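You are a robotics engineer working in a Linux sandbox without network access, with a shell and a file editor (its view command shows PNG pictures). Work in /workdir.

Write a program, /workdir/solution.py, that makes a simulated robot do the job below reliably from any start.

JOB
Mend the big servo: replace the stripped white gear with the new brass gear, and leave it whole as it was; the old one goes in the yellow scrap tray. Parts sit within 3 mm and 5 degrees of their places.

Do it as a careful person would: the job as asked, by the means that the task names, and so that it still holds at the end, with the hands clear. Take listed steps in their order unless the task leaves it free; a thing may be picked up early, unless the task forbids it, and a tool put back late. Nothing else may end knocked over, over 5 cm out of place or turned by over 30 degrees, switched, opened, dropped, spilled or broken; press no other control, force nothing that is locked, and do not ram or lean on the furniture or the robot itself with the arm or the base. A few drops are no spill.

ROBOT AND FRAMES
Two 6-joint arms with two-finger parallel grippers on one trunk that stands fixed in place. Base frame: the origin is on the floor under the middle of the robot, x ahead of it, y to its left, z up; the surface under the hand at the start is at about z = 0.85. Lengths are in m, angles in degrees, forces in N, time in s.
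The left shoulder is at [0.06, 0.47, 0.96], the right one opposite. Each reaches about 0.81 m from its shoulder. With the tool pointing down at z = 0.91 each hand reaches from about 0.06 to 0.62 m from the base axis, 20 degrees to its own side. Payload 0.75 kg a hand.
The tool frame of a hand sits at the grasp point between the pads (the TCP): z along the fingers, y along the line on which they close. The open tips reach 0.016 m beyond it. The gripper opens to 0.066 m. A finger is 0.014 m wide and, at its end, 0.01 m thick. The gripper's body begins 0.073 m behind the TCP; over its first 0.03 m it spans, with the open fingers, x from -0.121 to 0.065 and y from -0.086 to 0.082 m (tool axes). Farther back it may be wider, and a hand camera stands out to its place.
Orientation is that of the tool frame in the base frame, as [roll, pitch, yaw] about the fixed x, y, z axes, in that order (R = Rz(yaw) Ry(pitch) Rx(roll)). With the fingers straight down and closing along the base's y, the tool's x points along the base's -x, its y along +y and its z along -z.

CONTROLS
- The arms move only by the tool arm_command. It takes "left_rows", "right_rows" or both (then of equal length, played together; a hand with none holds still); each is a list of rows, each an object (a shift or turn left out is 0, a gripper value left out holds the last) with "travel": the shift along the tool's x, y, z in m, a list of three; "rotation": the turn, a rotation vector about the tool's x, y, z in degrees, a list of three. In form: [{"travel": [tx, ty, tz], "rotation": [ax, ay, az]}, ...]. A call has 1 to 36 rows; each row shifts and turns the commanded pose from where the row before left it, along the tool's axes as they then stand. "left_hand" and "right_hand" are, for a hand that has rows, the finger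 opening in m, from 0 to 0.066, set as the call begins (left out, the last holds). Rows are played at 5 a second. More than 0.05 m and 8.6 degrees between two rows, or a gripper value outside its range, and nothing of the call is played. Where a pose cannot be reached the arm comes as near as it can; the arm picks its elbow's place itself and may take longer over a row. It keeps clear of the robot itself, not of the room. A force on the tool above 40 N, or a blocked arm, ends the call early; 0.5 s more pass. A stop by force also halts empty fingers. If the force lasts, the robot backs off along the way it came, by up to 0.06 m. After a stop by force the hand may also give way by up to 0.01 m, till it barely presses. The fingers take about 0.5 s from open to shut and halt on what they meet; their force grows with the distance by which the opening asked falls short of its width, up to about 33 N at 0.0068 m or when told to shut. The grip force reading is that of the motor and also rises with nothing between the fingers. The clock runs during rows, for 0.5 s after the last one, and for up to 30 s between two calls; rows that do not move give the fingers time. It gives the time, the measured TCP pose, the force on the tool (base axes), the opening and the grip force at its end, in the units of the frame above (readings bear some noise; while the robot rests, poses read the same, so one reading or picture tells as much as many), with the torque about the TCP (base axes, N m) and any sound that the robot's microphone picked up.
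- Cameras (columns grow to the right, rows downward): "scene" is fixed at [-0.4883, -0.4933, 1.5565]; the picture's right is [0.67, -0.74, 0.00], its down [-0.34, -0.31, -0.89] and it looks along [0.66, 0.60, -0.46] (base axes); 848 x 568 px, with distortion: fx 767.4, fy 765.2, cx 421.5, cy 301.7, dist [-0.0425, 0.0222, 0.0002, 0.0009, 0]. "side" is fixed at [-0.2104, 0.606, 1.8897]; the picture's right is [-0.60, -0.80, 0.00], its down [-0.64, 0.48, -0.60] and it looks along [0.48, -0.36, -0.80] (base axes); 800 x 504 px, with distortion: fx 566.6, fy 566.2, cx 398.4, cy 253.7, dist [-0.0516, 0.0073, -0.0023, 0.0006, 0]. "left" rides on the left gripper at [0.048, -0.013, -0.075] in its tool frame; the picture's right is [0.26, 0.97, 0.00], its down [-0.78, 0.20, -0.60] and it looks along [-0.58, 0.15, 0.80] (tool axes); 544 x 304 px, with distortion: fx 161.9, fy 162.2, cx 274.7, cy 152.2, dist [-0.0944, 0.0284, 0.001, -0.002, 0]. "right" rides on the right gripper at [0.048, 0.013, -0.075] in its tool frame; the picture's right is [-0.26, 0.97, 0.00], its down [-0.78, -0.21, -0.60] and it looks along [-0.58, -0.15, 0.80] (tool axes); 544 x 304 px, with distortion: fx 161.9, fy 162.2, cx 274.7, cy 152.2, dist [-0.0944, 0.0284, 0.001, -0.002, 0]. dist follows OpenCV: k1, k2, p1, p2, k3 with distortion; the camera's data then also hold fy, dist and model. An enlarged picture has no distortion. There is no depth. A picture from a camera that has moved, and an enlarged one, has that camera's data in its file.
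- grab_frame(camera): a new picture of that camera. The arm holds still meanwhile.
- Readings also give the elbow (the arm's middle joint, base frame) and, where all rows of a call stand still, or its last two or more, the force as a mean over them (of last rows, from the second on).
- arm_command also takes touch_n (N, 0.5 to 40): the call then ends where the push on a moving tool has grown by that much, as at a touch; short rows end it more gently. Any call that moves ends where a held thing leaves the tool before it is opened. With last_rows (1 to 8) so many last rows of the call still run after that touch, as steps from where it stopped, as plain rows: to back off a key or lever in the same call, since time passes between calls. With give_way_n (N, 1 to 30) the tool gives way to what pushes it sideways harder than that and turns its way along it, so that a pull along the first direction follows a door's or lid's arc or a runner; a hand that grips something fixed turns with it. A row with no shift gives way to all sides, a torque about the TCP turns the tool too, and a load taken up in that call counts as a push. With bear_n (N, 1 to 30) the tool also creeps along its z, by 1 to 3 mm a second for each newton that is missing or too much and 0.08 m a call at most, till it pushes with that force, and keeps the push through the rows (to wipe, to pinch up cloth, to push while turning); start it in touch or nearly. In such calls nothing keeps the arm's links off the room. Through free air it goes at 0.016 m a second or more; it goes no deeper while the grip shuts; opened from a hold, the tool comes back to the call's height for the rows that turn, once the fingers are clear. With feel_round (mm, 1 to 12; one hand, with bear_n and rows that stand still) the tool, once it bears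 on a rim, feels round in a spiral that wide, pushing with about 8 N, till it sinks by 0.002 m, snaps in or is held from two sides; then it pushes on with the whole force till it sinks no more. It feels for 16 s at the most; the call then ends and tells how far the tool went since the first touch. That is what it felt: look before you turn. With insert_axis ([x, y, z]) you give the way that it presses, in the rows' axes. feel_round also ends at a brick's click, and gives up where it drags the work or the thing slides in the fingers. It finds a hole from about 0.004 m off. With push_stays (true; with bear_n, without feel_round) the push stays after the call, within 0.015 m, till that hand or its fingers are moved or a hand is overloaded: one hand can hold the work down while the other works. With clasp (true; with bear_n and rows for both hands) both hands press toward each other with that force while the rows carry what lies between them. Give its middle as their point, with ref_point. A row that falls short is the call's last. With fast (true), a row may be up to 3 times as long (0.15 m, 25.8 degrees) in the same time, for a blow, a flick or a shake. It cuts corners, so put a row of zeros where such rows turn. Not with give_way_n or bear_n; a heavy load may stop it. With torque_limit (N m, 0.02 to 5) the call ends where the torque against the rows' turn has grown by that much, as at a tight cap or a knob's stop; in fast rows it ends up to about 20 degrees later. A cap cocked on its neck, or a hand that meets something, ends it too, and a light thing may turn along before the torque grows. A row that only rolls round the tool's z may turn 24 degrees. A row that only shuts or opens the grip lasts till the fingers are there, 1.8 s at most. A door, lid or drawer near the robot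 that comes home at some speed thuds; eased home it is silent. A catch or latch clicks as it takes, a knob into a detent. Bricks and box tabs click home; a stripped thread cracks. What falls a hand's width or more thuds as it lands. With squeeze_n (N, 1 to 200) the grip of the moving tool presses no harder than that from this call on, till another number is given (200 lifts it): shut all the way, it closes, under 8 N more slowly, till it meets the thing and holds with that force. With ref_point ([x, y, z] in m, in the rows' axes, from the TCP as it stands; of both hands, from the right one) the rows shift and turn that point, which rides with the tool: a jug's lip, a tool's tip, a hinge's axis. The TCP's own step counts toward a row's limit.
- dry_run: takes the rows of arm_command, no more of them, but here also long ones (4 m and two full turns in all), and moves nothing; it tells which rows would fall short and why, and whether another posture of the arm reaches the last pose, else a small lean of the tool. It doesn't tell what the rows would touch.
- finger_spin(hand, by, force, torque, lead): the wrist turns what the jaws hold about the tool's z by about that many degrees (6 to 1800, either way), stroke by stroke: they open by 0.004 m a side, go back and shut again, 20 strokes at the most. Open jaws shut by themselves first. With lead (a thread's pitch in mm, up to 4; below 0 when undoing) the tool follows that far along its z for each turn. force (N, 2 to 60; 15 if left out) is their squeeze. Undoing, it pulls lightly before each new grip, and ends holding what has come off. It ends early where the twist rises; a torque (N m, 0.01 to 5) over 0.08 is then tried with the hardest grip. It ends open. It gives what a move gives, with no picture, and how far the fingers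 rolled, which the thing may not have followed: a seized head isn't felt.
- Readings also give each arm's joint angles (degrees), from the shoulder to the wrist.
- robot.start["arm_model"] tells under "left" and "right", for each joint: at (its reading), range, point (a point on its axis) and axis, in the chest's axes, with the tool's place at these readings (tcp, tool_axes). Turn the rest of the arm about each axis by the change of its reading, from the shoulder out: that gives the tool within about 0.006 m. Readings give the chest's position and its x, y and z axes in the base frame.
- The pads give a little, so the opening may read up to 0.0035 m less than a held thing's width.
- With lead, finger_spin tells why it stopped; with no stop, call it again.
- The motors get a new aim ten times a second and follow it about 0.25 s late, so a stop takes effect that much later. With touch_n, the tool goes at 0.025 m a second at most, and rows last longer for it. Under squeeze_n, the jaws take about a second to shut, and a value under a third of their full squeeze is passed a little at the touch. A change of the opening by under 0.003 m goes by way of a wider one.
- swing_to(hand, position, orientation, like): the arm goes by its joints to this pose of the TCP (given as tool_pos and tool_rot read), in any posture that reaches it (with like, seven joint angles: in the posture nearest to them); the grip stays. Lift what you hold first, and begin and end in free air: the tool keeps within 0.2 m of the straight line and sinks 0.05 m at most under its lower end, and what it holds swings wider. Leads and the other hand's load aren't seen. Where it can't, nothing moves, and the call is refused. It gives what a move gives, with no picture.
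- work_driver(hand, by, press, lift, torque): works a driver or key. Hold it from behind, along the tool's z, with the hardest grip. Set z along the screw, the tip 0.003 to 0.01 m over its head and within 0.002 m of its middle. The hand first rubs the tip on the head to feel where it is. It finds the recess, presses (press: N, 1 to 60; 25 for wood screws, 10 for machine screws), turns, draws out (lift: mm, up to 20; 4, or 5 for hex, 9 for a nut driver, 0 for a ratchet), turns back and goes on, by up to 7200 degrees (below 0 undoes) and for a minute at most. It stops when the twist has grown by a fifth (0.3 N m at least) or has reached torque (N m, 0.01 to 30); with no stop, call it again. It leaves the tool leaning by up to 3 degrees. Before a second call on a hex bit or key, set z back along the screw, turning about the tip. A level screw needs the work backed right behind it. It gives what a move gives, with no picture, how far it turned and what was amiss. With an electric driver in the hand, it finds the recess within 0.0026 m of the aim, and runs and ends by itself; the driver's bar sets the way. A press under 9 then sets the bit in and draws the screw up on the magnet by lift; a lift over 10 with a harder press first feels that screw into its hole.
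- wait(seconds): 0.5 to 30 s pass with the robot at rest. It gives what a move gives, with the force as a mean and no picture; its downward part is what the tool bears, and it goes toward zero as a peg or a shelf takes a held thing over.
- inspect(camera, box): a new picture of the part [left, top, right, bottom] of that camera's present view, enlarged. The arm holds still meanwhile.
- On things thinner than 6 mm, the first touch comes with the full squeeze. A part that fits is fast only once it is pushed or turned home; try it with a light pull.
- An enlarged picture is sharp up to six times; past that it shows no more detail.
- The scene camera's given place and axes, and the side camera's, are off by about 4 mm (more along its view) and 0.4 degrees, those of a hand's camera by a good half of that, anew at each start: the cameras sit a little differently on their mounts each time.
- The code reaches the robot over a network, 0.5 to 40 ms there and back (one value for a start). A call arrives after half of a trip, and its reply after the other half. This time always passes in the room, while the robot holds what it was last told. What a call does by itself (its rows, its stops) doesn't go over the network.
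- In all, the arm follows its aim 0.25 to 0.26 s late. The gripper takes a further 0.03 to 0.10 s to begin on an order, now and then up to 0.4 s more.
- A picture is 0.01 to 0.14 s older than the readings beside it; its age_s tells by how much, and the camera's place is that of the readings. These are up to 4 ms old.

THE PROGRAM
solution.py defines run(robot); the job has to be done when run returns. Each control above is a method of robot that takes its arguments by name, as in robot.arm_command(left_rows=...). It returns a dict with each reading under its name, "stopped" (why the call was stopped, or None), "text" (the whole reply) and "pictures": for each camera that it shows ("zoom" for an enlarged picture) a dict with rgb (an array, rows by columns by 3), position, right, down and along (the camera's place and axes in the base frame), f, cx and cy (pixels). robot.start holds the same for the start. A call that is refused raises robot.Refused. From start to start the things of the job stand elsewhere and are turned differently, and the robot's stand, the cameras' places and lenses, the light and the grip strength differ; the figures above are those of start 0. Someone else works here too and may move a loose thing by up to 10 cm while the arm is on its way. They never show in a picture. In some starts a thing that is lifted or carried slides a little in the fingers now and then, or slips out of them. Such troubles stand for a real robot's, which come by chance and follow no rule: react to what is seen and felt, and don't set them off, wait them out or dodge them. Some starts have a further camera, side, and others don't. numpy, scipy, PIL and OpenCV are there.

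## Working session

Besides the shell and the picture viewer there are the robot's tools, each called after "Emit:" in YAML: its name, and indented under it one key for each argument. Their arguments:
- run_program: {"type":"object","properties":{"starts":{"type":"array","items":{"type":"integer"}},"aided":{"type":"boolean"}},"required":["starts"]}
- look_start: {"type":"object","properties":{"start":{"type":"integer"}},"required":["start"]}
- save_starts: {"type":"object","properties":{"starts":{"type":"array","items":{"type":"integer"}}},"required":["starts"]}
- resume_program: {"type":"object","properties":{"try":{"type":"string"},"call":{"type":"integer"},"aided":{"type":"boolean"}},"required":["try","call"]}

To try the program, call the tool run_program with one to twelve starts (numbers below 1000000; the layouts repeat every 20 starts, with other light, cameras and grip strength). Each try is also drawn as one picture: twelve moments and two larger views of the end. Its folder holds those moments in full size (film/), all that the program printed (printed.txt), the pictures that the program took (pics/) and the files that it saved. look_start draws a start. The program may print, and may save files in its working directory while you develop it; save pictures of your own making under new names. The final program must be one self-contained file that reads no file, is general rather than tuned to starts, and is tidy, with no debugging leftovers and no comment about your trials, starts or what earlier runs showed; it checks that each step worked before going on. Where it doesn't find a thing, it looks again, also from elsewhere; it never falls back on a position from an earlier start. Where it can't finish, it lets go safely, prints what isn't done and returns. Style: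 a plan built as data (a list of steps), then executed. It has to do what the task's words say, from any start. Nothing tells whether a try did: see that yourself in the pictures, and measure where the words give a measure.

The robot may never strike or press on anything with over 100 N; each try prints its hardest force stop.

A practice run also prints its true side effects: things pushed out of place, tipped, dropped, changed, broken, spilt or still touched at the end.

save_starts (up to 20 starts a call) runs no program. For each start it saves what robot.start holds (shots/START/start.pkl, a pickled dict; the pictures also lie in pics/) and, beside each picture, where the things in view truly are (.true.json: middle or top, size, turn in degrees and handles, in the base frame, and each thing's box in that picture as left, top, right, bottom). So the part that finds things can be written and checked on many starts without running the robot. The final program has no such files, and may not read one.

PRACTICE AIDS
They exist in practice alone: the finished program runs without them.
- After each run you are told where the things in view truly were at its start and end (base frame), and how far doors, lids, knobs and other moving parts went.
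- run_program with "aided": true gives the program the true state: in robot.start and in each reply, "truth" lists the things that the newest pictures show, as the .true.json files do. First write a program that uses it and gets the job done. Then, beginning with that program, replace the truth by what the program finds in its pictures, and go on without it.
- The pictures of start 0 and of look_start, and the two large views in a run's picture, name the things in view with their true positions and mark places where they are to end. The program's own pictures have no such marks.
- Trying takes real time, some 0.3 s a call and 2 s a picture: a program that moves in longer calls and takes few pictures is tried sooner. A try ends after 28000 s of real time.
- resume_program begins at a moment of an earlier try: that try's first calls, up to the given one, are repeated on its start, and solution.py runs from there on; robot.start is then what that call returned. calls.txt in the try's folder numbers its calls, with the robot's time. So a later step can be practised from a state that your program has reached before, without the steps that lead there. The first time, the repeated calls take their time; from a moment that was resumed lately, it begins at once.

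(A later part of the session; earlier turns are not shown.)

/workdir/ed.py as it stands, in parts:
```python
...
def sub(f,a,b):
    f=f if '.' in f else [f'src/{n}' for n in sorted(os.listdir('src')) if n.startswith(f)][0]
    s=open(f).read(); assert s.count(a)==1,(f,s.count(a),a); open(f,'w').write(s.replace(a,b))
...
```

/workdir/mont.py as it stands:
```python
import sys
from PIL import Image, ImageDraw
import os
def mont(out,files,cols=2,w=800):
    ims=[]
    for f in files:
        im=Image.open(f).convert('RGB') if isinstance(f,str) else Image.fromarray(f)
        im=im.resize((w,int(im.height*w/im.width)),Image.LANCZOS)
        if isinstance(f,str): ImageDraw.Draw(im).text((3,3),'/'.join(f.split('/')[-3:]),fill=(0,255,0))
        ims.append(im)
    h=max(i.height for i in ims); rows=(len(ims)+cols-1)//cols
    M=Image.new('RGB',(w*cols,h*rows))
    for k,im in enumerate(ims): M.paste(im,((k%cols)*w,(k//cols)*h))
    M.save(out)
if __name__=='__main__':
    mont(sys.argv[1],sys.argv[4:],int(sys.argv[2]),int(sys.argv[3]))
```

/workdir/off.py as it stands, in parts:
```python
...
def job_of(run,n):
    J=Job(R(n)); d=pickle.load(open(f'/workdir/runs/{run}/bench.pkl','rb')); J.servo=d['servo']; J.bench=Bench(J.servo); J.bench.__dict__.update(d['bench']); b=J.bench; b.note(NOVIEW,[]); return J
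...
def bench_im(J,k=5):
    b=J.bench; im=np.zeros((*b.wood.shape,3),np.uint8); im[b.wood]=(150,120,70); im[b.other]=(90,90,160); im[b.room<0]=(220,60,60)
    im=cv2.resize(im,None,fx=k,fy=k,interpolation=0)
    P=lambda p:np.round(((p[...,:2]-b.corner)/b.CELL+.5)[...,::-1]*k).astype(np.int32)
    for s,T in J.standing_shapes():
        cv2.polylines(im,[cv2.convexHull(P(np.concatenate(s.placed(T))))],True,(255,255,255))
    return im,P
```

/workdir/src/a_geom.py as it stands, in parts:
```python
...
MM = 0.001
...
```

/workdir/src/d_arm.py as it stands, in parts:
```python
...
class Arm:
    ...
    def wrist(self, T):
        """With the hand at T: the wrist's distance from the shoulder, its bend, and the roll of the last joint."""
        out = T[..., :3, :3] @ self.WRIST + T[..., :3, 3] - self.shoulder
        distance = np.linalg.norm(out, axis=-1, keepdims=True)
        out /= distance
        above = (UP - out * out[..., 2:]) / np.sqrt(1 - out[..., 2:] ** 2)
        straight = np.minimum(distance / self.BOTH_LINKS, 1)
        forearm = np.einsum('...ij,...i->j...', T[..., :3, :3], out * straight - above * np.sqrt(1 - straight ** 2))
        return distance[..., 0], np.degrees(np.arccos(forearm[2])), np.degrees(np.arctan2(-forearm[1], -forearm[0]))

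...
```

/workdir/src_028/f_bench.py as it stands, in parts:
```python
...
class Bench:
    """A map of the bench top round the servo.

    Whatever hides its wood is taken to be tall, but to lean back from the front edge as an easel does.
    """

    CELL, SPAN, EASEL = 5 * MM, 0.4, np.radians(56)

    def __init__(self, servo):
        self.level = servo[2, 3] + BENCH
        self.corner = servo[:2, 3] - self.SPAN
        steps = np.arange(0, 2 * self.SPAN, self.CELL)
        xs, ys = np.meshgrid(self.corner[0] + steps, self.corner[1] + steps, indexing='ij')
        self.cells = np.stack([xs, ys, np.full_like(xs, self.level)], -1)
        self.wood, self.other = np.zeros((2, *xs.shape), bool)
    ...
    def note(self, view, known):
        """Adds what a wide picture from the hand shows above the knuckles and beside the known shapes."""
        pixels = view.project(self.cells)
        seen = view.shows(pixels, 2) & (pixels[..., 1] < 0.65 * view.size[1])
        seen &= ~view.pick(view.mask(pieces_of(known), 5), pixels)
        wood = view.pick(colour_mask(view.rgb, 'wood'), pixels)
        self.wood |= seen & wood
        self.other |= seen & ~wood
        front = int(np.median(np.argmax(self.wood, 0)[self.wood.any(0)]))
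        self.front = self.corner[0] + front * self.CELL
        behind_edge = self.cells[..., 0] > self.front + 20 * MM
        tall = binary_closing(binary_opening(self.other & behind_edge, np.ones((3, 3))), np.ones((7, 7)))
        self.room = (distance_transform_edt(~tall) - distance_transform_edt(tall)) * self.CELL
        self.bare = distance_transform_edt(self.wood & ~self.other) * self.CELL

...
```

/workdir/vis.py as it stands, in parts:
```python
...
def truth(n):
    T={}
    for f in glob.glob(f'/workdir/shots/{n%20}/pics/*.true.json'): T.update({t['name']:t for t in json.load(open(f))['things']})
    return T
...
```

```bash
cd /workdir && cat src/j_job.py; cat devtools.py devdrop.py ed.py cl.sh; ls runs 2>/dev/null | tail -5; ls
```

```text
# ---------------------------------------------------------------- the job

LOOKOUTS = [(0, 110), (70, 0), (0, -30)]
NUDGES = [(0, 0), (0, 0), (0.9, 0), (-0.9, 0), (0, 0.9), (0, -0.9)]
ATTEMPTS = 20


class Job(Planner):
    """The moves of the job."""

    def travel(self, goal, opening=None):
        """Takes the hand to a pose in free air."""
        hand = self.hand
        route = easiest(*self.routes(goal, max(opening or 0, hand.arm.opening)))
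        hand.follow(route, **({} if opening is None else {'left_hand': opening}))
        distance, angle = apart(goal, hand.pose)
        if distance > 30 * MM or angle > 10:
            raise Trouble('the hand did not get where it should')

    def rise(self, by, step=0.02):
        self.hand.move(shifted(self.hand.pose, UP * by), step)

    def look_over(self, point):
        self.travel(easiest(*self.lookouts(point)), None if self.held else WIDE_OPEN)
        self.see_servo(10 * MM, 2.0)

    def find(self, thing):
        """Finds a loose thing: from here, from over its last place, and then from all round."""
        if self.recognise(thing):
            return
        last = (self.servo if thing.pose is None else thing.pose)[:3, 3]
        rings = ((last, 0, 1), (last, 0.1, 4), (self.servo[:3, 3], 0.13, 6), (self.servo[:3, 3], 0.23, 7), (last, 0, 1))
        for point in [middle + radius * toward(360 * k / count) for middle, radius, count in rings for k in range(count)]:
            if min(self.lookouts(point)[1]) < 100:
                self.look_over(point)
                if self.recognise(thing):
                    return
        raise Hopeless(f'the {thing.name} was not found')

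    def hover_over(self, part):
        """Brings the open hand over a part, and returns the grip for it."""
        if part.where == 'servo':
            part.pose = self.servo @ part.seat
            self.travel(shifted(part.pose @ part.grip(), UP * HOVER), part.width + SPARE)
            self.need_servo(10 * MM, 2.0)
            return part.grip()
        for looks in range(4):
            try:
                grip = self.choose_grip(part)
            except Trouble:
                part.where = 'lost'
                self.look_over(part.pose[:3, 3])
                raise
            goal = shifted(part.pose @ grip, UP * HOVER)
            if looks and apart(goal, self.hand.pose)[1] < 15:
                return grip
            self.travel(goal, part.width + SPARE)
            self.see_servo(8 * MM, 2.0)
            self.see_loose(part, 10 * MM)
        raise Trouble(f'no grip was found for the {part.name}')

    def take(self, part):
        """Grips a part where it sits or lies, and lifts it clear."""
        hand, grip = self.hand, self.hover_over(part)
        hand.reach(shifted(part.pose @ grip, UP * 15 * MM), 1.5 * MM)
        for within, closely in ((4 * MM, 0.7 * MM), (2 * MM, 1.0 * MM)):
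            if part.where == 'servo':
                self.need_servo(within, 0.3)
            else:
                before = part.pose
                self.see_loose(part, within)
                if apart(before, part.pose)[1] > 45:
                    raise Trouble(f'the {part.name} lies the other way round')
            hand.reach(part.pose @ grip, closely, 6)
        hand.open_to(0, 4)
        if abs(hand.arm.opening - np.ptp(part.corners @ grip[:3, 1]) + 2 * MM) > 4 * MM:
            hand.open_to(part.width + SPARE)
            raise Trouble(f'the fingers missed the {part.name}')
        part.where, part.in_hand = 'hand', inverse(hand.pose) @ part.pose
        self.see_held(part)
        self.lift(part)
        self.see_held(part)

    def lift(self, part):
        """Draws the held part clear: along its way in small steps if it is over its seat, else straight up."""
        hand, G, offset = self.hand, self.hand.pose, self.offset(part)
        if length(offset[:2]) < 10 * MM and offset[2] < part.way[0][2] - 5 * MM:
            for by in np.arange(3 * MM, part.way[-1][2] + 2 * MM - offset[2], 3 * MM):
                hand.move(shifted(G, UP * by), learn=0.4)
            for point in part.way[-2::-1]:
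                if point[2] > self.offset(part)[2]:
                    hand.move(shifted(G, self.servo[:3, :3] @ (point - offset)), step=0.01)
        else:
            lowest = part.lowest(G @ part.in_hand)
            floor = self.servo[2, 3] + 20 * MM if length(offset[:2]) < 45 * MM else self.bench.level
            if lowest < floor + OVER_BENCH - 5 * MM:
                self.rise(floor + OVER_BENCH - lowest, 0.01)

    def let_go(self, part, where, spare=SPARE):
        """Eases the push, opens the fingers and draws them up."""
        hand = self.hand
        part.where, part.pose = where, hand.pose @ part.in_hand
        hand.follow([hand.pose], learn=0)
        hand.open_to(part.width + spare)
        self.rise(15 * MM, 5 * MM)
        self.rise(25 * MM)

    def set_down(self, part):
        """Stands the held part on the bench."""
        spot = self.choose_spot(part)
        self.travel(shifted(spot, UP * OVER_BENCH) @ inverse(part.in_hand))
        self.see_servo(6 * MM, 2.0)
        self.see_held(part)
        G = spot @ inverse(part.in_hand)
        self.hand.reach(shifted(G, UP * 10 * MM), 1.5 * MM)
        self.hand.move(shifted(G, -UP * 3 * MM), step=4 * MM, learn=0)
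        self.let_go(part, 'bench')
        self.see_loose(part, 6 * MM)

    def scrap(self, part):
        """Lays the held part in the tray."""
        hand, tray = self.hand, self.tray
        if tray.where == 'lost':
            self.find(tray)
        self.travel(shifted(self.choose_drop(part), UP * (HOVER + 15 * MM)))
        self.see_held(part)
        self.see_loose(tray, 15 * MM)
        G = self.choose_drop(part)
        hand.reach(shifted(G, UP * 25 * MM), 3 * MM)
        hand.move(shifted(G, UP * 8 * MM), step=6 * MM)
        hand.move(G, step=4 * MM)
        self.let_go(part, 'lost', 10 * MM)
        if not self.see_in_tray(part):
            raise Trouble(f'the {part.name} was not seen in the tray')
        part.where = 'tray'

    def over_seat(self, part, point):
        """The hand's pose when the held part stands upright at that point over its seat."""
        return self.servo @ shifted(part.seat, point) @ inverse(part.in_hand)

    def put_on(self, part):
        """Lowers the held part onto its seat by sight, and presses it home."""
        if self.grip_will_do(part):
            self.travel(self.over_seat(part, part.way[0]))
            self.need_servo(8 * MM, 2.0)
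        if not (self.see_held(part) and self.grip_will_do(part)):
            print(f'The {part.name} cannot be fitted as it is held; setting it down for a new grip.')
            self.set_down(part)
            return
        for point in part.way[1:-1]:
            self.hand.reach(self.over_seat(part, point), 1.0 * MM)
            self.see_height(part)
        if not any(self.engage(part, millimetres(*nudge, 0)) for nudge in NUDGES):
            raise Trouble(f'the {part.name} did not go onto its pin')
        self.press_home(part)
        self.let_go(part, 'askew')
        self.see_servo(3 * MM, 0.3)
        self.see_loose(part, 3 * MM)
        distance, angle = apart(part.pose, self.servo @ part.seat)
        if distance > 2.5 * MM or tilt_of(part.pose) > 4 or (part.snaps and angle > 5):
            raise Trouble(f'the {part.name} does not sit right')
        part.where = 'servo'

    def engage(self, part, nudge):
        """Lowers the held part over the tip of its pin or shaft; False if it comes to stand on the tip."""
        hand, top = self.hand, part.way[-1] + nudge
        hand.reach(self.over_seat(part, top), 0.4 * MM, 8)
        self.see_height(part)
        hand.reach(self.over_seat(part, top), 0.5 * MM, 8)
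        height, stuck, sag = self.offset(part)[2], 0, hand.arm.sag.copy()
        while height > part.entry - 4 * MM and stuck < 3:
            hand.move(self.over_seat(part, nudge + UP * (height - 2 * MM)), learn=0.5)
            before, height = height, self.see_height(part)
            stuck = stuck + 1 if height > before - 0.4 * MM else 0
        if stuck:
            hand.arm.sag = sag
        return not stuck

    def press_home(self, part):
        """Pushes the engaged part straight down till it snaps in or is seen to lie on its seat."""
        hand, G, height = self.hand, self.hand.pose, self.offset(part)[2]
        hand.arm.heard.clear()
        for depth in np.arange(3 * MM, height + 15 * MM, 2.5 * MM):
            hand.move(shifted(G, -UP * depth), learn=0)
            if any('snap' in sound for sound in hand.arm.heard):
                return
            if depth > height + (11 if part.snaps else 1) * MM and self.see_height(part) < 1.0 * MM:
                return
        raise Trouble(f'the {part.name} did not go down onto its seat')

    def get_clear(self):
        """Draws the hand up from whatever it was at, and notes a part that has left the fingers."""
        hand, part = self.hand, self.held
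        if part and hand.arm.opening < EMPTY:
            part.where, part.pose = 'lost', hand.pose @ part.in_hand
        if self.held:
            self.lift(part)
            return
        near = length(hand.pose[:2, 3] - self.servo[:2, 3]) < 60 * MM
        lacking = (self.servo[2, 3] if near else self.bench.level) + HOVER - hand.pose[2, 3]
        if lacking > 5 * MM:
            self.rise(lacking, 0.01)

    def give_up(self):
        """Puts down what the hand holds, and takes the hand away."""
        if self.servo is None:
            return
        for move in (self.get_clear, lambda: self.held and self.set_down(self.held), self.withdraw):
            try:
                move()
            except Trouble as trouble:
                print(f'Also, {trouble}.')

    # ---- the steps of the plan

    def find_servo(self):
        """Takes the arms out of the cameras' way, and looks for the servo with each camera."""
        hand, other = self.hand, Arm(self.robot, 'right')
        other.follow(other.course(other.tool, pose(other.shoulder + [0.24, 0, 0.2], other.tool[:3, :3])))
        self.rise(max(1.14 - hand.pose[2, 3], 0))
        cameras = [Camera(self.robot, name) for name in ('side', 'scene') if name in self.robot.start['pictures']]
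        for x, y in [hand.pose[:2, 3], (0.2, 0.25), (0.2, 0.1), (0.3, 0.1), (0.2, -0.05)]:
            hand.move(pose([x, y, 1.14], hand.pose[:3, :3]))
            for camera in cameras + [hand]:
                self.servo = self.spot_servo(camera, 0.85)
                if self.servo is not None:
                    self.bench = Bench(self.servo)
                    return
        raise Trouble('the servo was not found')

    def survey(self):
        """Measures the fingers, maps the bench, and finds the tray and the new gear."""
        hand, finger_views, bench_views = self.hand, [], []
        for x, y in LOOKOUTS:
            self.look_over(self.servo[:3, 3] + millimetres(x, y, 0))
            bench_views.append(hand.look())
            finger_views.append(hand.look_at_fingers())
        hand.calibrate(finger_views)
        for view in bench_views:
            self.bench.note(view, hand.shapes(view.place) + self.standing_shapes())
        self.find(self.tray)
        self.find(self.brass)

    def shift(self, name, destination):
        """Takes a part to the bench, the tray or its seat on the servo."""
        part = self.things[name]
        deliver = {'bench': self.set_down, 'tray': self.scrap, 'servo': self.put_on}[destination]
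        for _ in range(ATTEMPTS):
            try:
                self.get_clear()
                if part.where == 'lost':
                    self.find(part)
                if part.where not in (destination, 'hand'):
                    self.take(part)
                if part.where == 'hand':
                    deliver(part)
            except Hopeless:
                raise
            except Trouble as trouble:
                print(f'Trying again: {trouble}.')
            if part.where == destination:
                return
        raise Trouble(f'the {name} could not be brought to the {destination}')

    def withdraw(self):
        self.travel(easiest(*self.lookouts(self.servo[:3, 3])))


PLAN = [
    ('find the servo', Job.find_servo, ()),
    ('look over the bench', Job.survey, ()),
    ('take the horn off', Job.shift, ('horn', 'bench')),
    ('take the cover off', Job.shift, ('cover', 'bench')),
    ('put the white gear in the scrap tray', Job.shift, ('white gear', 'tray')),
    ('fit the brass gear', Job.shift, ('brass gear', 'servo')),
    ('put the cover back', Job.shift, ('cover', 'servo')),
    ('put the horn back', Job.shift, ('horn', 'servo')),
    ('take the hand away', Job.withdraw, ()),
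]


def run(robot):
    job = Job(robot)
    for number, (_, step, arguments) in enumerate(PLAN):
        try:
            step(job, *arguments)
        except (Trouble, robot.Refused) as trouble:
            print(f'Stopped: {trouble}. Not done: {"; ".join(text for text, _, _ in PLAN[number:])}.')
            job.give_up()
            return
    print('The servo is mended.')


import pickle as _pickle, functools as _ft, traceback as _tb
np.set_printoptions(precision=1,suppress=True,linewidth=200,sign=' ',floatmode='fixed')
_n=[0]; _log=open("log.txt","a"); _J=[None]; _depth=[0]
def desc(T): return f"{T[:3,3]*1000} {np.degrees(to_rotvec(T[:3,:3]))}"
def say(*a): print(' '*_depth[0],*a,file=_log,flush=True)
def rel(T): return inverse(_J[0].servo)@T if _J[0].servo is not None else T
def hdesc(G):
    G=rel(G); h=np.degrees(np.arctan2(G[0,1],-G[1,1])); return f"{G[:3,3]*1000} h{h:.0f} l{np.degrees(np.arctan2(G[2,0],-G[2,2])):.0f}"
_locate=locate; _views=[None,0]
def locate(view,shapes,T,others,within,turn_sd=(5,5,5),enough=0.9):
    found=_locate(view,shapes,T,others,within,np.array(turn_sd),enough); _n[0]+=1
    pack=lambda s:(s.name,s.pieces,s.tone,s.weight); tag=shapes[0].name if shapes[0].name!='wheel' else shapes[0].tone
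    if tag=='block': tag='servo'
    rgb=None if _views[0] is view else cv2.imencode('.png',view.rgb.astype(np.uint8))[1]; _views[0]=view
    with open('fits.pkl','ab') as f:
        _pickle.dump(dict(n=_n[0],tag=tag,png=rgb,f=view.f,centre=view.centre,place=view.place,shapes=[pack(s) for s in shapes],prior=T,others=[(pack(s),U) for s,U in others],T=found.T,support=found.support,count=found.count,holes=found.holes,within=within,turn_sd=turn_sd),f)
    say(f'#{_n[0]} {tag} {found.support:.2f} n{found.count} h{found.holes} d',desc(inverse(T)@found.T),'' if tag=='servo' else 'at '+desc(rel(found.T)))
    return found
_easiest=easiest
def easiest(options,costs,limit=np.inf):
    say(f'easiest {np.min(costs):.0f} #{np.argmin(costs)}/{len(costs)}'); return _easiest(options,costs,limit)
def _wrap(name):
    f=getattr(Job,name)
    @_ft.wraps(f)
    def g(self,*a,**k):
        _J[0]=self; arm=self.hand.arm
        say(f'> {name}',*[getattr(x,'name',hdesc(x) if getattr(x,'shape',0)==(4,4) else x) for x in a],f"t={arm.reply['t']:.0f}"); _depth[0]+=1
        try: r=f(self,*a,**k)
        except Trouble as e: say('TROUBLE',e); raise
        finally: _depth[0]-=1
        if getattr(r,'shape',0)==(4,4): say('=',hdesc(r) if name=='choose_drop' else desc(r if name=='choose_grip' else rel(r)))
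        return r
    setattr(Job,name,g)
for _m in 'spot_servo recognise find choose_grip choose_spot choose_drop travel look_over take lift let_go set_down scrap put_on engage press_home give_up turn_over find_servo survey shift withdraw'.split():
    if hasattr(Job,_m): _wrap(_m)
PLAN=[(t,getattr(Job,s.__name__),a) for t,s,a in PLAN]
_held=Job.see_held
def _sh(self,part):
    try: return _held(self,part)
    finally: say('@held',part.name,f'w{self.hand.arm.opening*1000:.1f}','grip',desc(inverse(part.grip())@inverse(part.in_hand)),'off',desc(inverse(self.servo@part.seat)@self.hand.pose@part.in_hand),'F',self.hand.arm.reply['left_wrist_force'])
Job.see_held=_sh
_push=Arm.push
def _st(self,sag):
    r=_push(self,sag)
    if r>10: say(f'push {r:.1f}')
    return r
Arm.push=_st
_follow=Arm.follow
def _fo(self,poses,learn=0.6,**k):
    z0=self.tool[2,3]
    _follow(self,poses,learn,**k)
    if self.side=='left': say('~ miss',(self.tool[:3,3]-poses[-1][:3,3])*1000,f'dz{(poses[-1][2,3]-z0)*1000:.0f} sag',np.degrees(self.sag),'w',self.ways,'F',self.reply['left_wrist_force'])
Arm.follow=_fo
_note=Arm.note
def _nt(self,reply):
    for line in reply['text'].split('\n'):
        if line.startswith('heard'): say('HEARD',line)
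    if reply.get('stopped'): say('STOPPED',reply['stopped'])
    return _note(self,reply)
Arm.note=_nt
_seen={}
def _truth(reply):
    for t in reply.get('truth') or []:
        if 'centre' not in t: continue
        c=np.array(t['centre']); key=(c,t.get('tilt',0))
        if t['name']=='black gear cover' and 'origin' not in _seen: _seen['origin']=c-[0,0,.012]
        held=_J[0] and _J[0].held and _J[0].held.name in t['name']
        old=_seen.get(t['name'])
        if not held and 'origin' in _seen and (old is None or length(old[0]-c)>.0015 or abs(old[1]-key[1])>4):
            _seen[t['name']]=key; say('TRUE',t['name'],(c-_seen['origin'])*1000,'yaw',t.get('yaw'),'tilt',t.get('tilt'))
class _Robot:
    def __init__(s,r): s.r=r; _truth(r.start)
    def __getattr__(s,k): return getattr(s.r,k)
    def inspect(s,**k):
        reply=s.r.inspect(**k); _truth(reply); return reply
_run=run
def run(robot):
    try: _run(_Robot(robot))
    except Exception: say(_tb.format_exc()); print(_tb.format_exc()[-600:])
    if _J[0] is not None and _J[0].bench is not None: _pickle.dump(dict(bench=_J[0].bench.__dict__,servo=_J[0].servo),open('bench.pkl','wb'))


# dev only: lets go of carried parts at random moments, to practise the recovery
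_travel=Job.travel; _rng=[None]; _dropped={}; _dest=[None]; P_DROP={'brass gear':1.0,'horn':0.5,'white gear':0.3,'cover':0.15}
_shift=Job.shift
def _sf(self,name,dest):
    _dest[0]=(name,dest); return _shift(self,name,dest)
PLAN=[(t,_sf if s is _shift else s,a) for t,s,a in PLAN]
def _tr(self,goal,opening=None):
    if _rng[0] is None: _rng[0]=np.random.default_rng(int(self.robot.start['pictures']['scene']['rgb'].sum())%100000)
    if self.held and _dest[0] not in _dropped:
        _dropped[_dest[0]]=True
        if _rng[0].random()<P_DROP[self.held.name]:
            hand=self.hand; route=easiest(*self.routes(goal,hand.arm.opening)); k=int(np.clip(_rng[0].uniform(0,.9),0,1)*len(route))
            if k: hand.follow(route[:k])
            say('DROP',self.held.name,k,len(route),hdesc(hand.pose)); print('DROP',self.held.name,k,len(route))
            hand.open_to(hand.arm.opening+0.008,3); hand.open_to(0,4)
            raise Trouble('dev drop')
    return _travel(self,goal,opening)
Job.travel=_tr
import os; os.chdir('/workdir')
def sub(f,a,b):
    f=f if '.' in f else [f'src/{n}' for n in sorted(os.listdir('src')) if n.startswith(f)][0]
    s=open(f).read(); assert s.count(a)==1,(f,s.count(a),a); open(f,'w').write(s.replace(a,b))
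def cut(f,a,b,new):
    f=f if '.' in f else [f'src/{n}' for n in sorted(os.listdir('src')) if n.startswith(f)][0]
    s=open(f).read(); i=s.index(a); j=s.index(b,i+1) if b else len(s); open(f,'w').write(s[:i]+new+s[j:])
#!/bin/sh
# usage: cl.sh RUN PATTERN N [nth] : condensed log (best fit of each run of fits of one tag only)
python3 - "$@" <<'P'
import sys,re
run,pat,N=sys.argv[1:4]; nth=int(sys.argv[4]) if len(sys.argv)>4 else 1
L=open(f'/workdir/runs/{run}/log.txt').read().split('\n')
i=[k for k,l in enumerate(L) if re.search(pat,l)][nth-1]
out=[];grp=[]
def flush():
    if grp:
        b=max(grp,key=lambda l:float(l.split()[2])*int(l.split()[3][1:])); w=b.split(' at ')
        out.append((' '.join(b.split()[:5])+' at '+w[1] if len(w)>1 else b)+(f' x{len(grp)} last{grp[-1].split()[0]} {grp[-1].split()[2]}' if len(grp)>3 else '')); grp.clear()
for l in L[i:]:
    l=re.sub(r'\s+',' ',l).strip().replace('[ ','[')
    if l.startswith('~') or l.startswith('= ') or not l: continue
    if l.startswith('#'):
        if grp and grp[-1].split()[1]!=l.split()[1]: flush()
        grp.append(l); continue
    flush()
    if l.startswith('easiest') and out: out[-1]+=' e'+l.split()[1]; continue
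    out.append(l.replace('@held ','@').split(' F [')[0])
    if len(out)>=int(N): break
print('==',run); print('\n'.join(o[:130] for o in out))
P
030_start145
030_start146
030_start147
030_start148
030_start150
an.py
build.sh
cal1.py
cal2.py
cal3.py
cal4.py
cal5.py
cl.sh
cs.py
cv1.py
dev0.py
devdrop.py
devtools.py
ed.py
fs.py
hid.py
hv.py
it.py
kin.py
mc.py
misses.py
mont.py
off.py
pics
plot.py
pt.py
rt.py
runs
sec.sh
shots
slides.py
solution.py
src
src_023
src_026
src_027
src_028
src_old
start0
summ.py
t.py
t_trial.py
tr.sh
v
vis.py
```

```bash
cd /workdir && cat runs/030_start148/printed.txt; ./cl.sh 030_start148 'DROP brass' 110
```

```text
DROP horn 4 14
Trying again: dev drop.
DROP white gear 4 15
Trying again: dev drop.
Trying again: there is no room for the hand.
Trying again: there is no room for the hand.
DROP brass gear 7 10
Trying again: dev drop.
Trying again: there is no room for the hand.
The brass gear cannot be fitted as it is held; setting it down for a new grip.
Trying again: the left arm stopped: stopped in row 8 (left hand): the held thing left the tool; the commanded pose is now the measured one.
Stopped: the brass gear was not found. Not done: fit the brass gear; put the cover back; put the horn back; take the hand away.
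== 030_start148
DROP brass gear 7 10 [-42.9 -35.9 54.0] h101 l-19
TROUBLE dev drop
> find brass gear t=393
> recognise brass gear t=393
TRUE new brass gear [-45.0 -72.0 -37.0] yaw -21.0 tilt 90
TRUE black gear cover [-29.0 -133.0 -38.0] yaw -82.0 tilt 0
TRUE red servo horn [-52.0 -23.0 -42.0] yaw -72.0 tilt 0
#261 brass 0.79 n128 h12 at [-45.0 -66.0 -37.0] [86.6 -20.6 -12.4] x27 last#265 0.51
> take brass gear t=393
> choose_grip brass gear t=393 einf
TROUBLE there is no room for the hand
> look_over [0.3 0.0 0.9] t=393 e2
> travel [-131.8 -54.2 141.1] h-180 l-10 0.066 t=393 e16
#266 servo 0.86 n195 h0 d [-5.5 0.7 -5.0] [1.0 0.2 0.7]
TROUBLE there is no room for the hand
> find brass gear t=408
> recognise brass gear t=408
#283 brass 0.89 n120 h0 at [-43.0 -64.8 -34.3] [87.1 -16.7 -17.8] x19 last#285 0.86
> take brass gear t=408
> choose_grip brass gear t=408 e961
> travel [-46.0 -74.8 4.4] h-112 l-18 0.0415 t=408 e14
#286 servo 0.69 n88 h0 d [4.3 3.2 3.3] [-1.0 0.5 0.0]
#287 brass 0.84 n135 h15 at [-42.5 -64.2 -37.1] [-41.2 -117.3 125.2]
> choose_grip brass gear t=421 e945
#293 brass 0.81 n216 h27 at [-42.5 -65.2 -35.7] [-26.8 -115.8 118.8] x7 last#294 0.86
@brass gear w25.3 grip [5.3 -0.6 -6.4] [1.2 99.9 -3.1] off [-43.0 -66.1 -36.0] [-24.0 -115.0 117.3]
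> lift brass gear t=440
#295 brass 0.92 n217 h24 at [-43.5 -64.2 -10.5] [-23.5 -115.5 116.4]
@brass gear w25.3 grip [5.1 -0.7 -6.4] [1.3 99.9 -3.2] off [-43.5 -65.3 -10.8] [-23.5 -115.5 116.4]
> put_on brass gear t=442
#296 brass 0.93 n219 h24 at [-43.4 -64.4 -10.2] [-23.5 -115.5 116.4]
@brass gear w25.3 grip [5.1 -0.7 -6.4] [1.3 99.9 -3.2] off [-43.4 -65.5 -10.5] [-23.5 -115.5 116.4]
> set_down brass gear t=442
> choose_spot brass gear t=442 e18
> travel [-74.4 60.2 -6.4] h-120 l-10 None t=442 e13
HEARD heard: thud
STOPPED stopped in row 8 (left hand): the held thing left the tool; the commanded pose is now the measured one
TROUBLE the left arm stopped: stopped in row 8 (left hand): the held thing left the tool; the commanded pose is now the measured o
TROUBLE the left arm stopped: stopped in row 8 (left hand): the held thing left the tool; the commanded pose is now the measured o
TROUBLE the left arm stopped: stopped in row 8 (left hand): the held thing left the tool; the commanded pose is now the measured o
> find brass gear t=452
> recognise brass gear t=452
TRUE new brass gear [-226.0 59.0 -846.0] yaw 69.0 tilt 180
> look_over [0.3 0.2 0.9] t=452 e2
> travel [-157.9 82.7 141.1] h-180 l-10 0.066 t=452 e11
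#297 servo 0.75 n112 h0 d [-4.5 -2.8 -6.6] [-0.3 -0.5 -1.3]
> recognise brass gear t=455
> look_over [0.4 0.2 0.9] t=455 e2
> travel [-57.9 82.9 141.1] h-180 l-10 0.066 t=455 e6
#298 servo 0.91 n257 h0 d [-1.1 -1.4 3.7] [0.0 0.8 0.7]
> recognise brass gear t=461
> look_over [0.3 0.3 0.9] t=461 e2
> travel [-158.1 182.7 141.1] h-180 l-10 0.066 t=461 e7
#299 servo 0.79 n26 h0 d [-0.7 0.2 -2.6] [0.1 -0.5 -0.0]
> recognise brass gear t=464
> look_over [0.2 0.2 0.9] t=464 e2
> travel [-257.9 82.5 141.1] h-180 l-10 0.066 t=464 e8
#301 servo 0.78 n111 h0 d [5.7 1.4 -3.8] [0.2 -1.1 -0.6]
> recognise brass gear t=475
> look_over [0.3 0.1 0.9] t=475 e2
> travel [-157.6 -17.3 141.1] h-180 l-10 0.066 t=475 e8
#302 servo 0.84 n191 h0 d [-4.4 -0.8 6.7] [0.3 -0.0 0.6]
> recognise brass gear t=481
> look_over [0.5 0.1 0.9] t=481 e2
> travel [42.9 12.3 141.1] h-180 l-10 0.066 t=481 e10
#303 servo 0.97 n304 h0 d [-2.6 -1.2 6.1] [-0.1 2.2 -0.1]
> recognise brass gear t=485
> look_over [0.4 0.2 0.9] t=485 e4
> travel [-22.5 101.7 141.1] h-165 l-10 0.066 t=485 e7
#304 servo 0.98 n303 h0 d [-1.0 -1.3 0.4] [-0.4 -0.2 0.1]
> recognise brass gear t=488
> look_over [0.3 0.2 0.9] t=488 e2
> travel [-152.3 124.4 141.1] h-180 l-10 0.066 t=488 e7
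#305 servo 0.80 n74 h0 d [2.4 0.9 -1.1] [1.3 0.4 0.5]
> recognise brass gear t=491
> look_over [0.2 0.1 0.9] t=491 e2
> travel [-217.1 11.6 141.1] h-180 l-10 0.066 t=491 e7
#306 servo 0.84 n175 h0 d [2.5 1.0 0.1] [-0.8 -2.7 -0.4]
> recognise brass gear t=494
> look_over [0.3 -0.0 0.9] t=494 e3
> travel [-145.7 -78.7 141.1] h165 l-10 0.066 t=494 e6
#307 servo 0.79 n123 h0 d [1.3 0.6 2.8] [1.0 0.0 0.6]
> recognise brass gear t=497
> look_over [0.4 -0.0 0.9] t=497 e5
> travel [12.1 -42.4 141.1] h135 l-10 0.066 t=497 e9
#308 servo 0.99 n353 h0 d [-2.0 1.0 6.2] [-1.2 2.2 -0.9]
> recognise brass gear t=503
> look_over [0.6 0.1 0.9] t=503 e6
> travel [82.8 12.3 99.8] h-180 l-30 0.066 t=503 e11
#309 servo 1.00 n13 h0 d [-1.3 1.2 -2.2] [-0.1 0.1 0.1]
> recognise brass gear t=508
> look_over [0.5 0.3 0.9] t=508 e9
> travel [30.5 84.4 99.8] h-135 l-30 0.066 t=508 e8
#311 servo 1.00 n35 h0 d [-1.1 -0.1 0.2] [-0.1 1.3 0.6]
> recognise brass gear t=521
> look_over [0.3 0.3 0.9] t=521 e2
> travel [-138.8 236.1 141.1] h-180 l-10 0.066 t=521 e20
#313 servo 0.91 n118 h0 d [-2.7 -2.3 -1.0] [-0.1 -1.6 0.4]
> recognise brass gear t=527
> look_over [0.2 0.2 0.9] t=527 e2
> travel [-294.5 111.2 141.1] h-180 l-10 0.066 t=527 e11
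#314 servo 0.71 n90 h0 d [11.9 2.5 -6.4] [0.5 -1.0 -0.4]
> recognise brass gear t=530
> look_over [0.2 -0.0 0.9] t=530 e2
> travel [-294.1 -88.3 141.1] h-180 l-10 0.066 t=530 e10
#316 servo 0.76 n129 h0 d [9.4 3.7 -0.6] [0.9 -2.2 0.3]
> recognise brass gear t=542
> look_over [0.3 -0.1 0.9] t=542 e7
> travel [-126.4 -131.9 123.1] h135 l-20 0.066 t=542 e9
#318 servo 0.87 n298 h0 d [9.4 3.1 4.2] [1.0 -0.7 0.1]
> recognise brass gear t=550
```

```bash
cd /workdir; cat off.py vis.py
```

```text
from vis import *
class R:
    def __init__(s,n): s.start=pickle.load(open(f'/workdir/shots/{n%20}/start.pkl','rb'))
NOVIEW=View(dict(rgb=np.full((4,4,3),100,np.uint8),f=100.,cx=-1e7,cy=-1e7,position=np.zeros(3),right=[1,0,0],down=[0,1,0],along=[0,0,1]))
def job_of(run,n):
    J=Job(R(n)); d=pickle.load(open(f'/workdir/runs/{run}/bench.pkl','rb')); J.servo=d['servo']; J.bench=Bench(J.servo); J.bench.__dict__.update(d['bench']); b=J.bench; b.note(NOVIEW,[]); return J
def put(J,thing,x,y,yaw=0,tilt=0):
    thing.where='bench'; thing.pose=thing.resting(turn('z',yaw)@turn('y',tilt),apply(J.servo,millimetres(x,y,0)),J.bench.level)
def bench_im(J,k=5):
    b=J.bench; im=np.zeros((*b.wood.shape,3),np.uint8); im[b.wood]=(150,120,70); im[b.other]=(90,90,160); im[b.room<0]=(220,60,60)
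    im=cv2.resize(im,None,fx=k,fy=k,interpolation=0)
    P=lambda p:np.round(((p[...,:2]-b.corner)/b.CELL+.5)[...,::-1]*k).astype(np.int32)
    for s,T in J.standing_shapes():
        cv2.polylines(im,[cv2.convexHull(P(np.concatenate(s.placed(T))))],True,(255,255,255))
    return im,P
import pickle,glob,json,sys,os
for f in sorted(glob.glob('/workdir/src/*.py')): exec(open(f).read())
from mont import mont
np.set_printoptions(precision=2,suppress=True,linewidth=200,sign=' ',floatmode='fixed')
def desc(T): return f"{T[:3,3]*1000} {np.degrees(to_rotvec(T[:3,:3]))}"
def truth(n):
    T={}
    for f in glob.glob(f'/workdir/shots/{n%20}/pics/*.true.json'): T.update({t['name']:t for t in json.load(open(f))['things']})
    return T
def fits(run,ns=None,keep=None):
    out={}; png=None
    with open(sorted(glob.glob(f'/workdir/runs/{run}/fits.pkl'))[-1],'rb') as f:
        while True:
            try: d=pickle.load(f)
            except EOFError: return out
            if d['png'] is not None: png=d['png']
            if ns is not None and d['n']>max(ns): return out
            if (ns is None or d['n'] in ns) and (keep is None or keep(d)):
                P=d['place']; d['rgb']=cv2.imdecode(png,1)
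                d['view']=View(dict(rgb=d['rgb'],f=d['f'],cx=d['centre'][0],cy=d['centre'][1],position=P[:3,3],right=P[:3,0],down=P[:3,1],along=P[:3,2])); out[d['n']]=d
def shows(pairs,cols=3,w=600):
    ims=[]
    for run,ns in pairs:
        F=fits(run,ns)
        for n in ns:
            d=F[n]; sh,ot=unpack(d); ims.append(draw(d['view'],sh,d['T'],ot,label=f"{n} {d['tag']} {d['support']:.2f}"))
    mont('/workdir/v/a.png',ims,cols,w)
def unpack(d):
    known={s.name:s.seen_where for s in MOUNT+WORKS+fingers(.05)}
    return [Shape(*s,known.get(s[0])) for s in d['shapes']],[(Shape(*s),U) for s,U in d['others']]
def draw(view,shapes,T,others=(),k=2,im=None,label=''):
    if im is None: im=cv2.resize(view.rgb.astype(np.uint8),None,fx=k,fy=k,interpolation=cv2.INTER_CUBIC)
    P=lambda p:tuple(np.round(((p+.5)*k-.5)*16).astype(int))
    for s in shapes:
        if s.tone: continue
        h=cv2.convexHull(np.clip(view.project(np.concatenate(s.placed(T))),-3000,3000).astype(np.float32))[:,0]
        if s.name!='case':
            for a,b in zip(h,np.roll(h,-1,0)): cv2.line(im,P(a),P(b),(255,0,255),1,cv2.LINE_AA,4)
    for o in outlines([view],shapes,T,others):
        o.search(2)
        for p,f,t in zip(o.pixels,o.found,o.trust):
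            cv2.circle(im,P(p),20,(0,255,0) if t>.2 and length(p-f)<1.2 else (255,255,0),-1,cv2.LINE_AA,4)
    cv2.putText(im,label,(8,30),0,1,(0,255,255),2)
    return im
def show(run,ns,cols=3,w=600):
    F=fits(run,ns); ims=[]
    for n in ns:
        d=F[n]; sh,ot=unpack(d); ims.append(draw(d['view'],sh,d['T'],ot,label=f"{n} {d['tag']} {d['support']:.2f}"))
    mont('/workdir/v/a.png',ims,cols,w)
def bundle(items,build,P,free,iters=(5,3,2,2),verbose=True):
    """items: dict(view,T,key,block); build(P,key)->shapes. joint fit of poses and dims"""
    for reach in iters:
        A=np.zeros((len(free),len(free)));b=np.zeros(len(free));tot=[];cache={}
        for it in items:
            if it['key'] not in cache: cache[it['key']]=build(P,it['key']),[build({**P,k:P[k]+.02},it['key']) for k in free]
            sh,alts=cache[it['key']]; bl=it.get('block',())
            it['fit']=F=fit([it['view']],sh,it['T'],bl,reaches=(reach,),turn_sd=it.get('turn_sd',(5,5,5)),shift_sd=it.get('shift_sd',.01),prior=it.get('prior')); it['T']=T=F.T; v=it['view']
            Js=[];gs=[];ws=[]
            for o in outlines([v],sh,T,bl):
                o.search(reach); i=[s is o.shape for s in sh].index(True)
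                V=np.concatenate(o.shape.pieces); px=v.project(apply(T,o.points))
                cols=[];segs=[];off=0
                for pc in o.shape.pieces:
                    h=cv2.convexHull(v.project(apply(T,pc)).astype(np.float32),returnPoints=False)[:,0]+off; off+=len(pc)
                    segs.append(np.stack([h,np.roll(h,-1)],1))
                segs=np.concatenate(segs); a=V[segs[:,0]];d=V[segs[:,1]]-a
                t=np.clip(np.einsum('psk,sk->ps',o.points[:,None]-a,d)/((d*d).sum(1)+1e-18),0,1)
                j=np.argmin(np.linalg.norm(o.points[:,None]-a-t[...,None]*d,axis=-1),1); t=t[np.arange(len(j)),j][:,None]
                for al in alts:
                    D=np.concatenate(al[i].pieces)-V; dp=D[segs[j,0]]*(1-t)+D[segs[j,1]]*t
                    cols.append(((v.project(apply(T,o.points+dp))-px)*o.normals).sum(1)/.02)
                for e in np.eye(6)*1e-5:
                    T2=pose(T[:3,3]+e[:3],from_rotvec(e[3:])@T[:3,:3]); cols.append(((v.project(apply(T2,o.points))-px)*o.normals).sum(1)/1e-5)
                g=((o.found-px)*o.normals).sum(1); Js.append(np.array(cols).T); gs.append(g); ws.append(o.trust*o.shape.weight/(1+(g/(reach*.4))**2)**2)
            if not Js: continue
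            J=np.concatenate(Js);g=np.concatenate(gs);w=np.concatenate(ws); n=len(free)
            H=J.T@(J*w[:,None]); r=J.T@(w*g); K=np.r_[[1/it.get('shift_sd',.03)**2]*3,1/np.radians(it.get('turn_sd',(5,5,5)))**2]; Hpp=H[n:,n:]+np.diag(K)
            if it.get('prior') is not None: U=it['prior']; r[n:]-=K*np.r_[T[:3,3]-U[:3,3],to_rotvec(T[:3,:3]@U[:3,:3].T)]
            A+=H[:n,:n]-H[:n,n:]@np.linalg.solve(Hpp,H[n:,:n]); b+=r[:n]-H[:n,n:]@np.linalg.solve(Hpp,r[n:]); tot.append((F.support,F.error))
        d=np.linalg.solve(A+np.eye(len(free))*.5,b)
        for k,x in zip(free,d): P[k]+=x
        if verbose: print(reach,np.mean(tot,0),{k:round(float(P[k]),2) for k in free})
    return P
```

```bash
cd /workdir && cp -r src src_030 && cat > t.py <<'E'
from ed import *
sub('d_','np.degrees(np.arccos(forearm[2])), np.degrees(np.arctan2(-forearm[1], -forearm[0]))',
 'np.degrees(bend), np.degrees(np.arctan2(-forearm[1], -forearm[0]))')
sub('d_',"        return distance[..., 0], np.degrees(bend)","        bend = np.arctan2(np.hypot(forearm[0], forearm[1]), forearm[2])\n        return distance[..., 0], np.degrees(bend)")
sub('d_',"np.sqrt(1 - out[..., 2:] ** 2)","np.sqrt(np.maximum(1 - out[..., 2:] ** 2, 1e-9))")
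sub('f_','''        behind_edge = self.cells[..., 0] > self.front + 20 * MM
        tall = binary_closing(binary_opening(self.other & behind_edge, np.ones((3, 3))), np.ones((7, 7)))
''','''        behind = self.cells[..., 0] - self.front
        tall = binary_closing(binary_opening(self.other & (behind > 20 * MM), np.ones((3, 3))), np.ones((7, 7)))
        tall |= ~self.wood & (behind > self.OPEN_DEPTH)
''')
sub('f_',"CELL, SPAN, EASEL = 5 * MM, 0.4, np.radians(56)","CELL, SPAN, OPEN_DEPTH, EASEL = 5 * MM, 0.4, 0.3, np.radians(56)")
sub('f_',"    Whatever hides its wood is taken to be tall, but to lean back from the front edge as an easel does.\n",
"    Whatever hides its wood is taken to be tall, but to lean back from the front edge as an easel does.\n    So is whatever lies unseen far behind that edge.\n")
E
python3 t.py && cat > t.py <<'E'
from off import *
ims=[]
for run,n in (('028_start103',103),('028_start115',115),('028_start109',109),('030_start147',147),('030_start148',148),('028_start102',102)):
    J=job_of(run,n); im,P=bench_im(J,4); ims.append(im[::-1,::-1].copy())
    print(run,J.servo[:3,3],J.bench.front)
mont('/workdir/v/a.png',ims,3,520)
for n in range(20):
    T=truth(n); s=np.array(T['black gear cover']['centre'])
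    print(n,(s*1000).round(),{k[:9]:((np.array(t['centre'])-s)*1000).round()[:2].tolist() for k,t in T.items() if 'centre' in t and any(w in k for w in ('brass','tray'))})
E
python3 t.py
```

```text
028_start103 [ 0.40  0.08  0.90] 0.281966779787477
028_start115 [ 0.41  0.08  0.90] 0.3038407455178242
028_start109 [ 0.45  0.08  0.89] 0.3436222766262924
030_start147 [ 0.41  0.09  0.90] 0.29690292996167295
030_start148 [ 0.36  0.09  0.90] 0.2470036523176995
028_start102 [ 0.36  0.09  0.90] 0.25388253214747847
0 [ 355.00  180.00  912.00] {'new brass': [-72.0, 42.0], 'yellow sc': [-10.0, -230.0]}
1 [ 305.00   80.00  912.00] {'new brass': [36.0, -102.0], 'yellow sc': [-10.0, -230.0]}
2 [ 355.00   80.00  912.00] {'new brass': [-59.0, 111.0], 'yellow sc': [-3.0, -115.0]}
3 [ 405.00   80.00  912.00] {'new brass': [-33.0, -137.0], 'yellow sc': [-10.0, -230.0]}
4 [ 355.00  230.00  912.00] {'new brass': [96.0, -113.0]}
5 [ 455.00  230.00  912.00] {'new brass': [-64.0, 59.0]}
6 [ 355.00  180.00  912.00] {'new brass': [76.0, 99.0]}
7 [ 405.00   80.00  912.00] {'new brass': [83.0, 65.0], 'yellow sc': [-10.0, -230.0]}
8 [ 355.00   80.00  912.00] {'new brass': [-77.0, -73.0], 'yellow sc': [-10.0, -230.0]}
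9 [ 455.00   80.00  912.00] {'new brass': [-36.0, -118.0], 'yellow sc': [-10.0, -230.0]}
10 [ 355.00  130.00  912.00] {'new brass': [73.0, -154.0], 'yellow sc': [-10.0, -230.0]}
11 [ 405.00  180.00  912.00] {'new brass': [88.0, 70.0], 'yellow sc': [-10.0, -230.0]}
12 [ 355.00  130.00  912.00] {'new brass': [82.0, 29.0], 'yellow sc': [-10.0, -230.0]}
13 [ 455.00   80.00  912.00] {'new brass': [-24.0, -130.0], 'yellow sc': [-10.0, -230.0]}
14 [ 405.00  130.00  912.00] {'new brass': [-88.0, 134.0], 'yellow sc': [-10.0, -230.0]}
15 [ 405.00   80.00  912.00] {'new brass': [-51.0, 5.0], 'yellow sc': [-10.0, -230.0]}
16 [ 305.00  180.00  912.00] {'new brass': [-13.0, -137.0], 'yellow sc': [-10.0, -230.0]}
17 [ 405.00   80.00  912.00] {'new brass': [-57.0, -90.0], 'yellow sc': [-10.0, -230.0]}
18 [ 355.00  180.00  912.00] {'new brass': [-75.0, 45.0], 'yellow sc': [-10.0, -230.0]}
19 [ 355.00   80.00  912.00] {'new brass': [102.0, 46.0], 'yellow sc': [-10.0, -230.0]}
```

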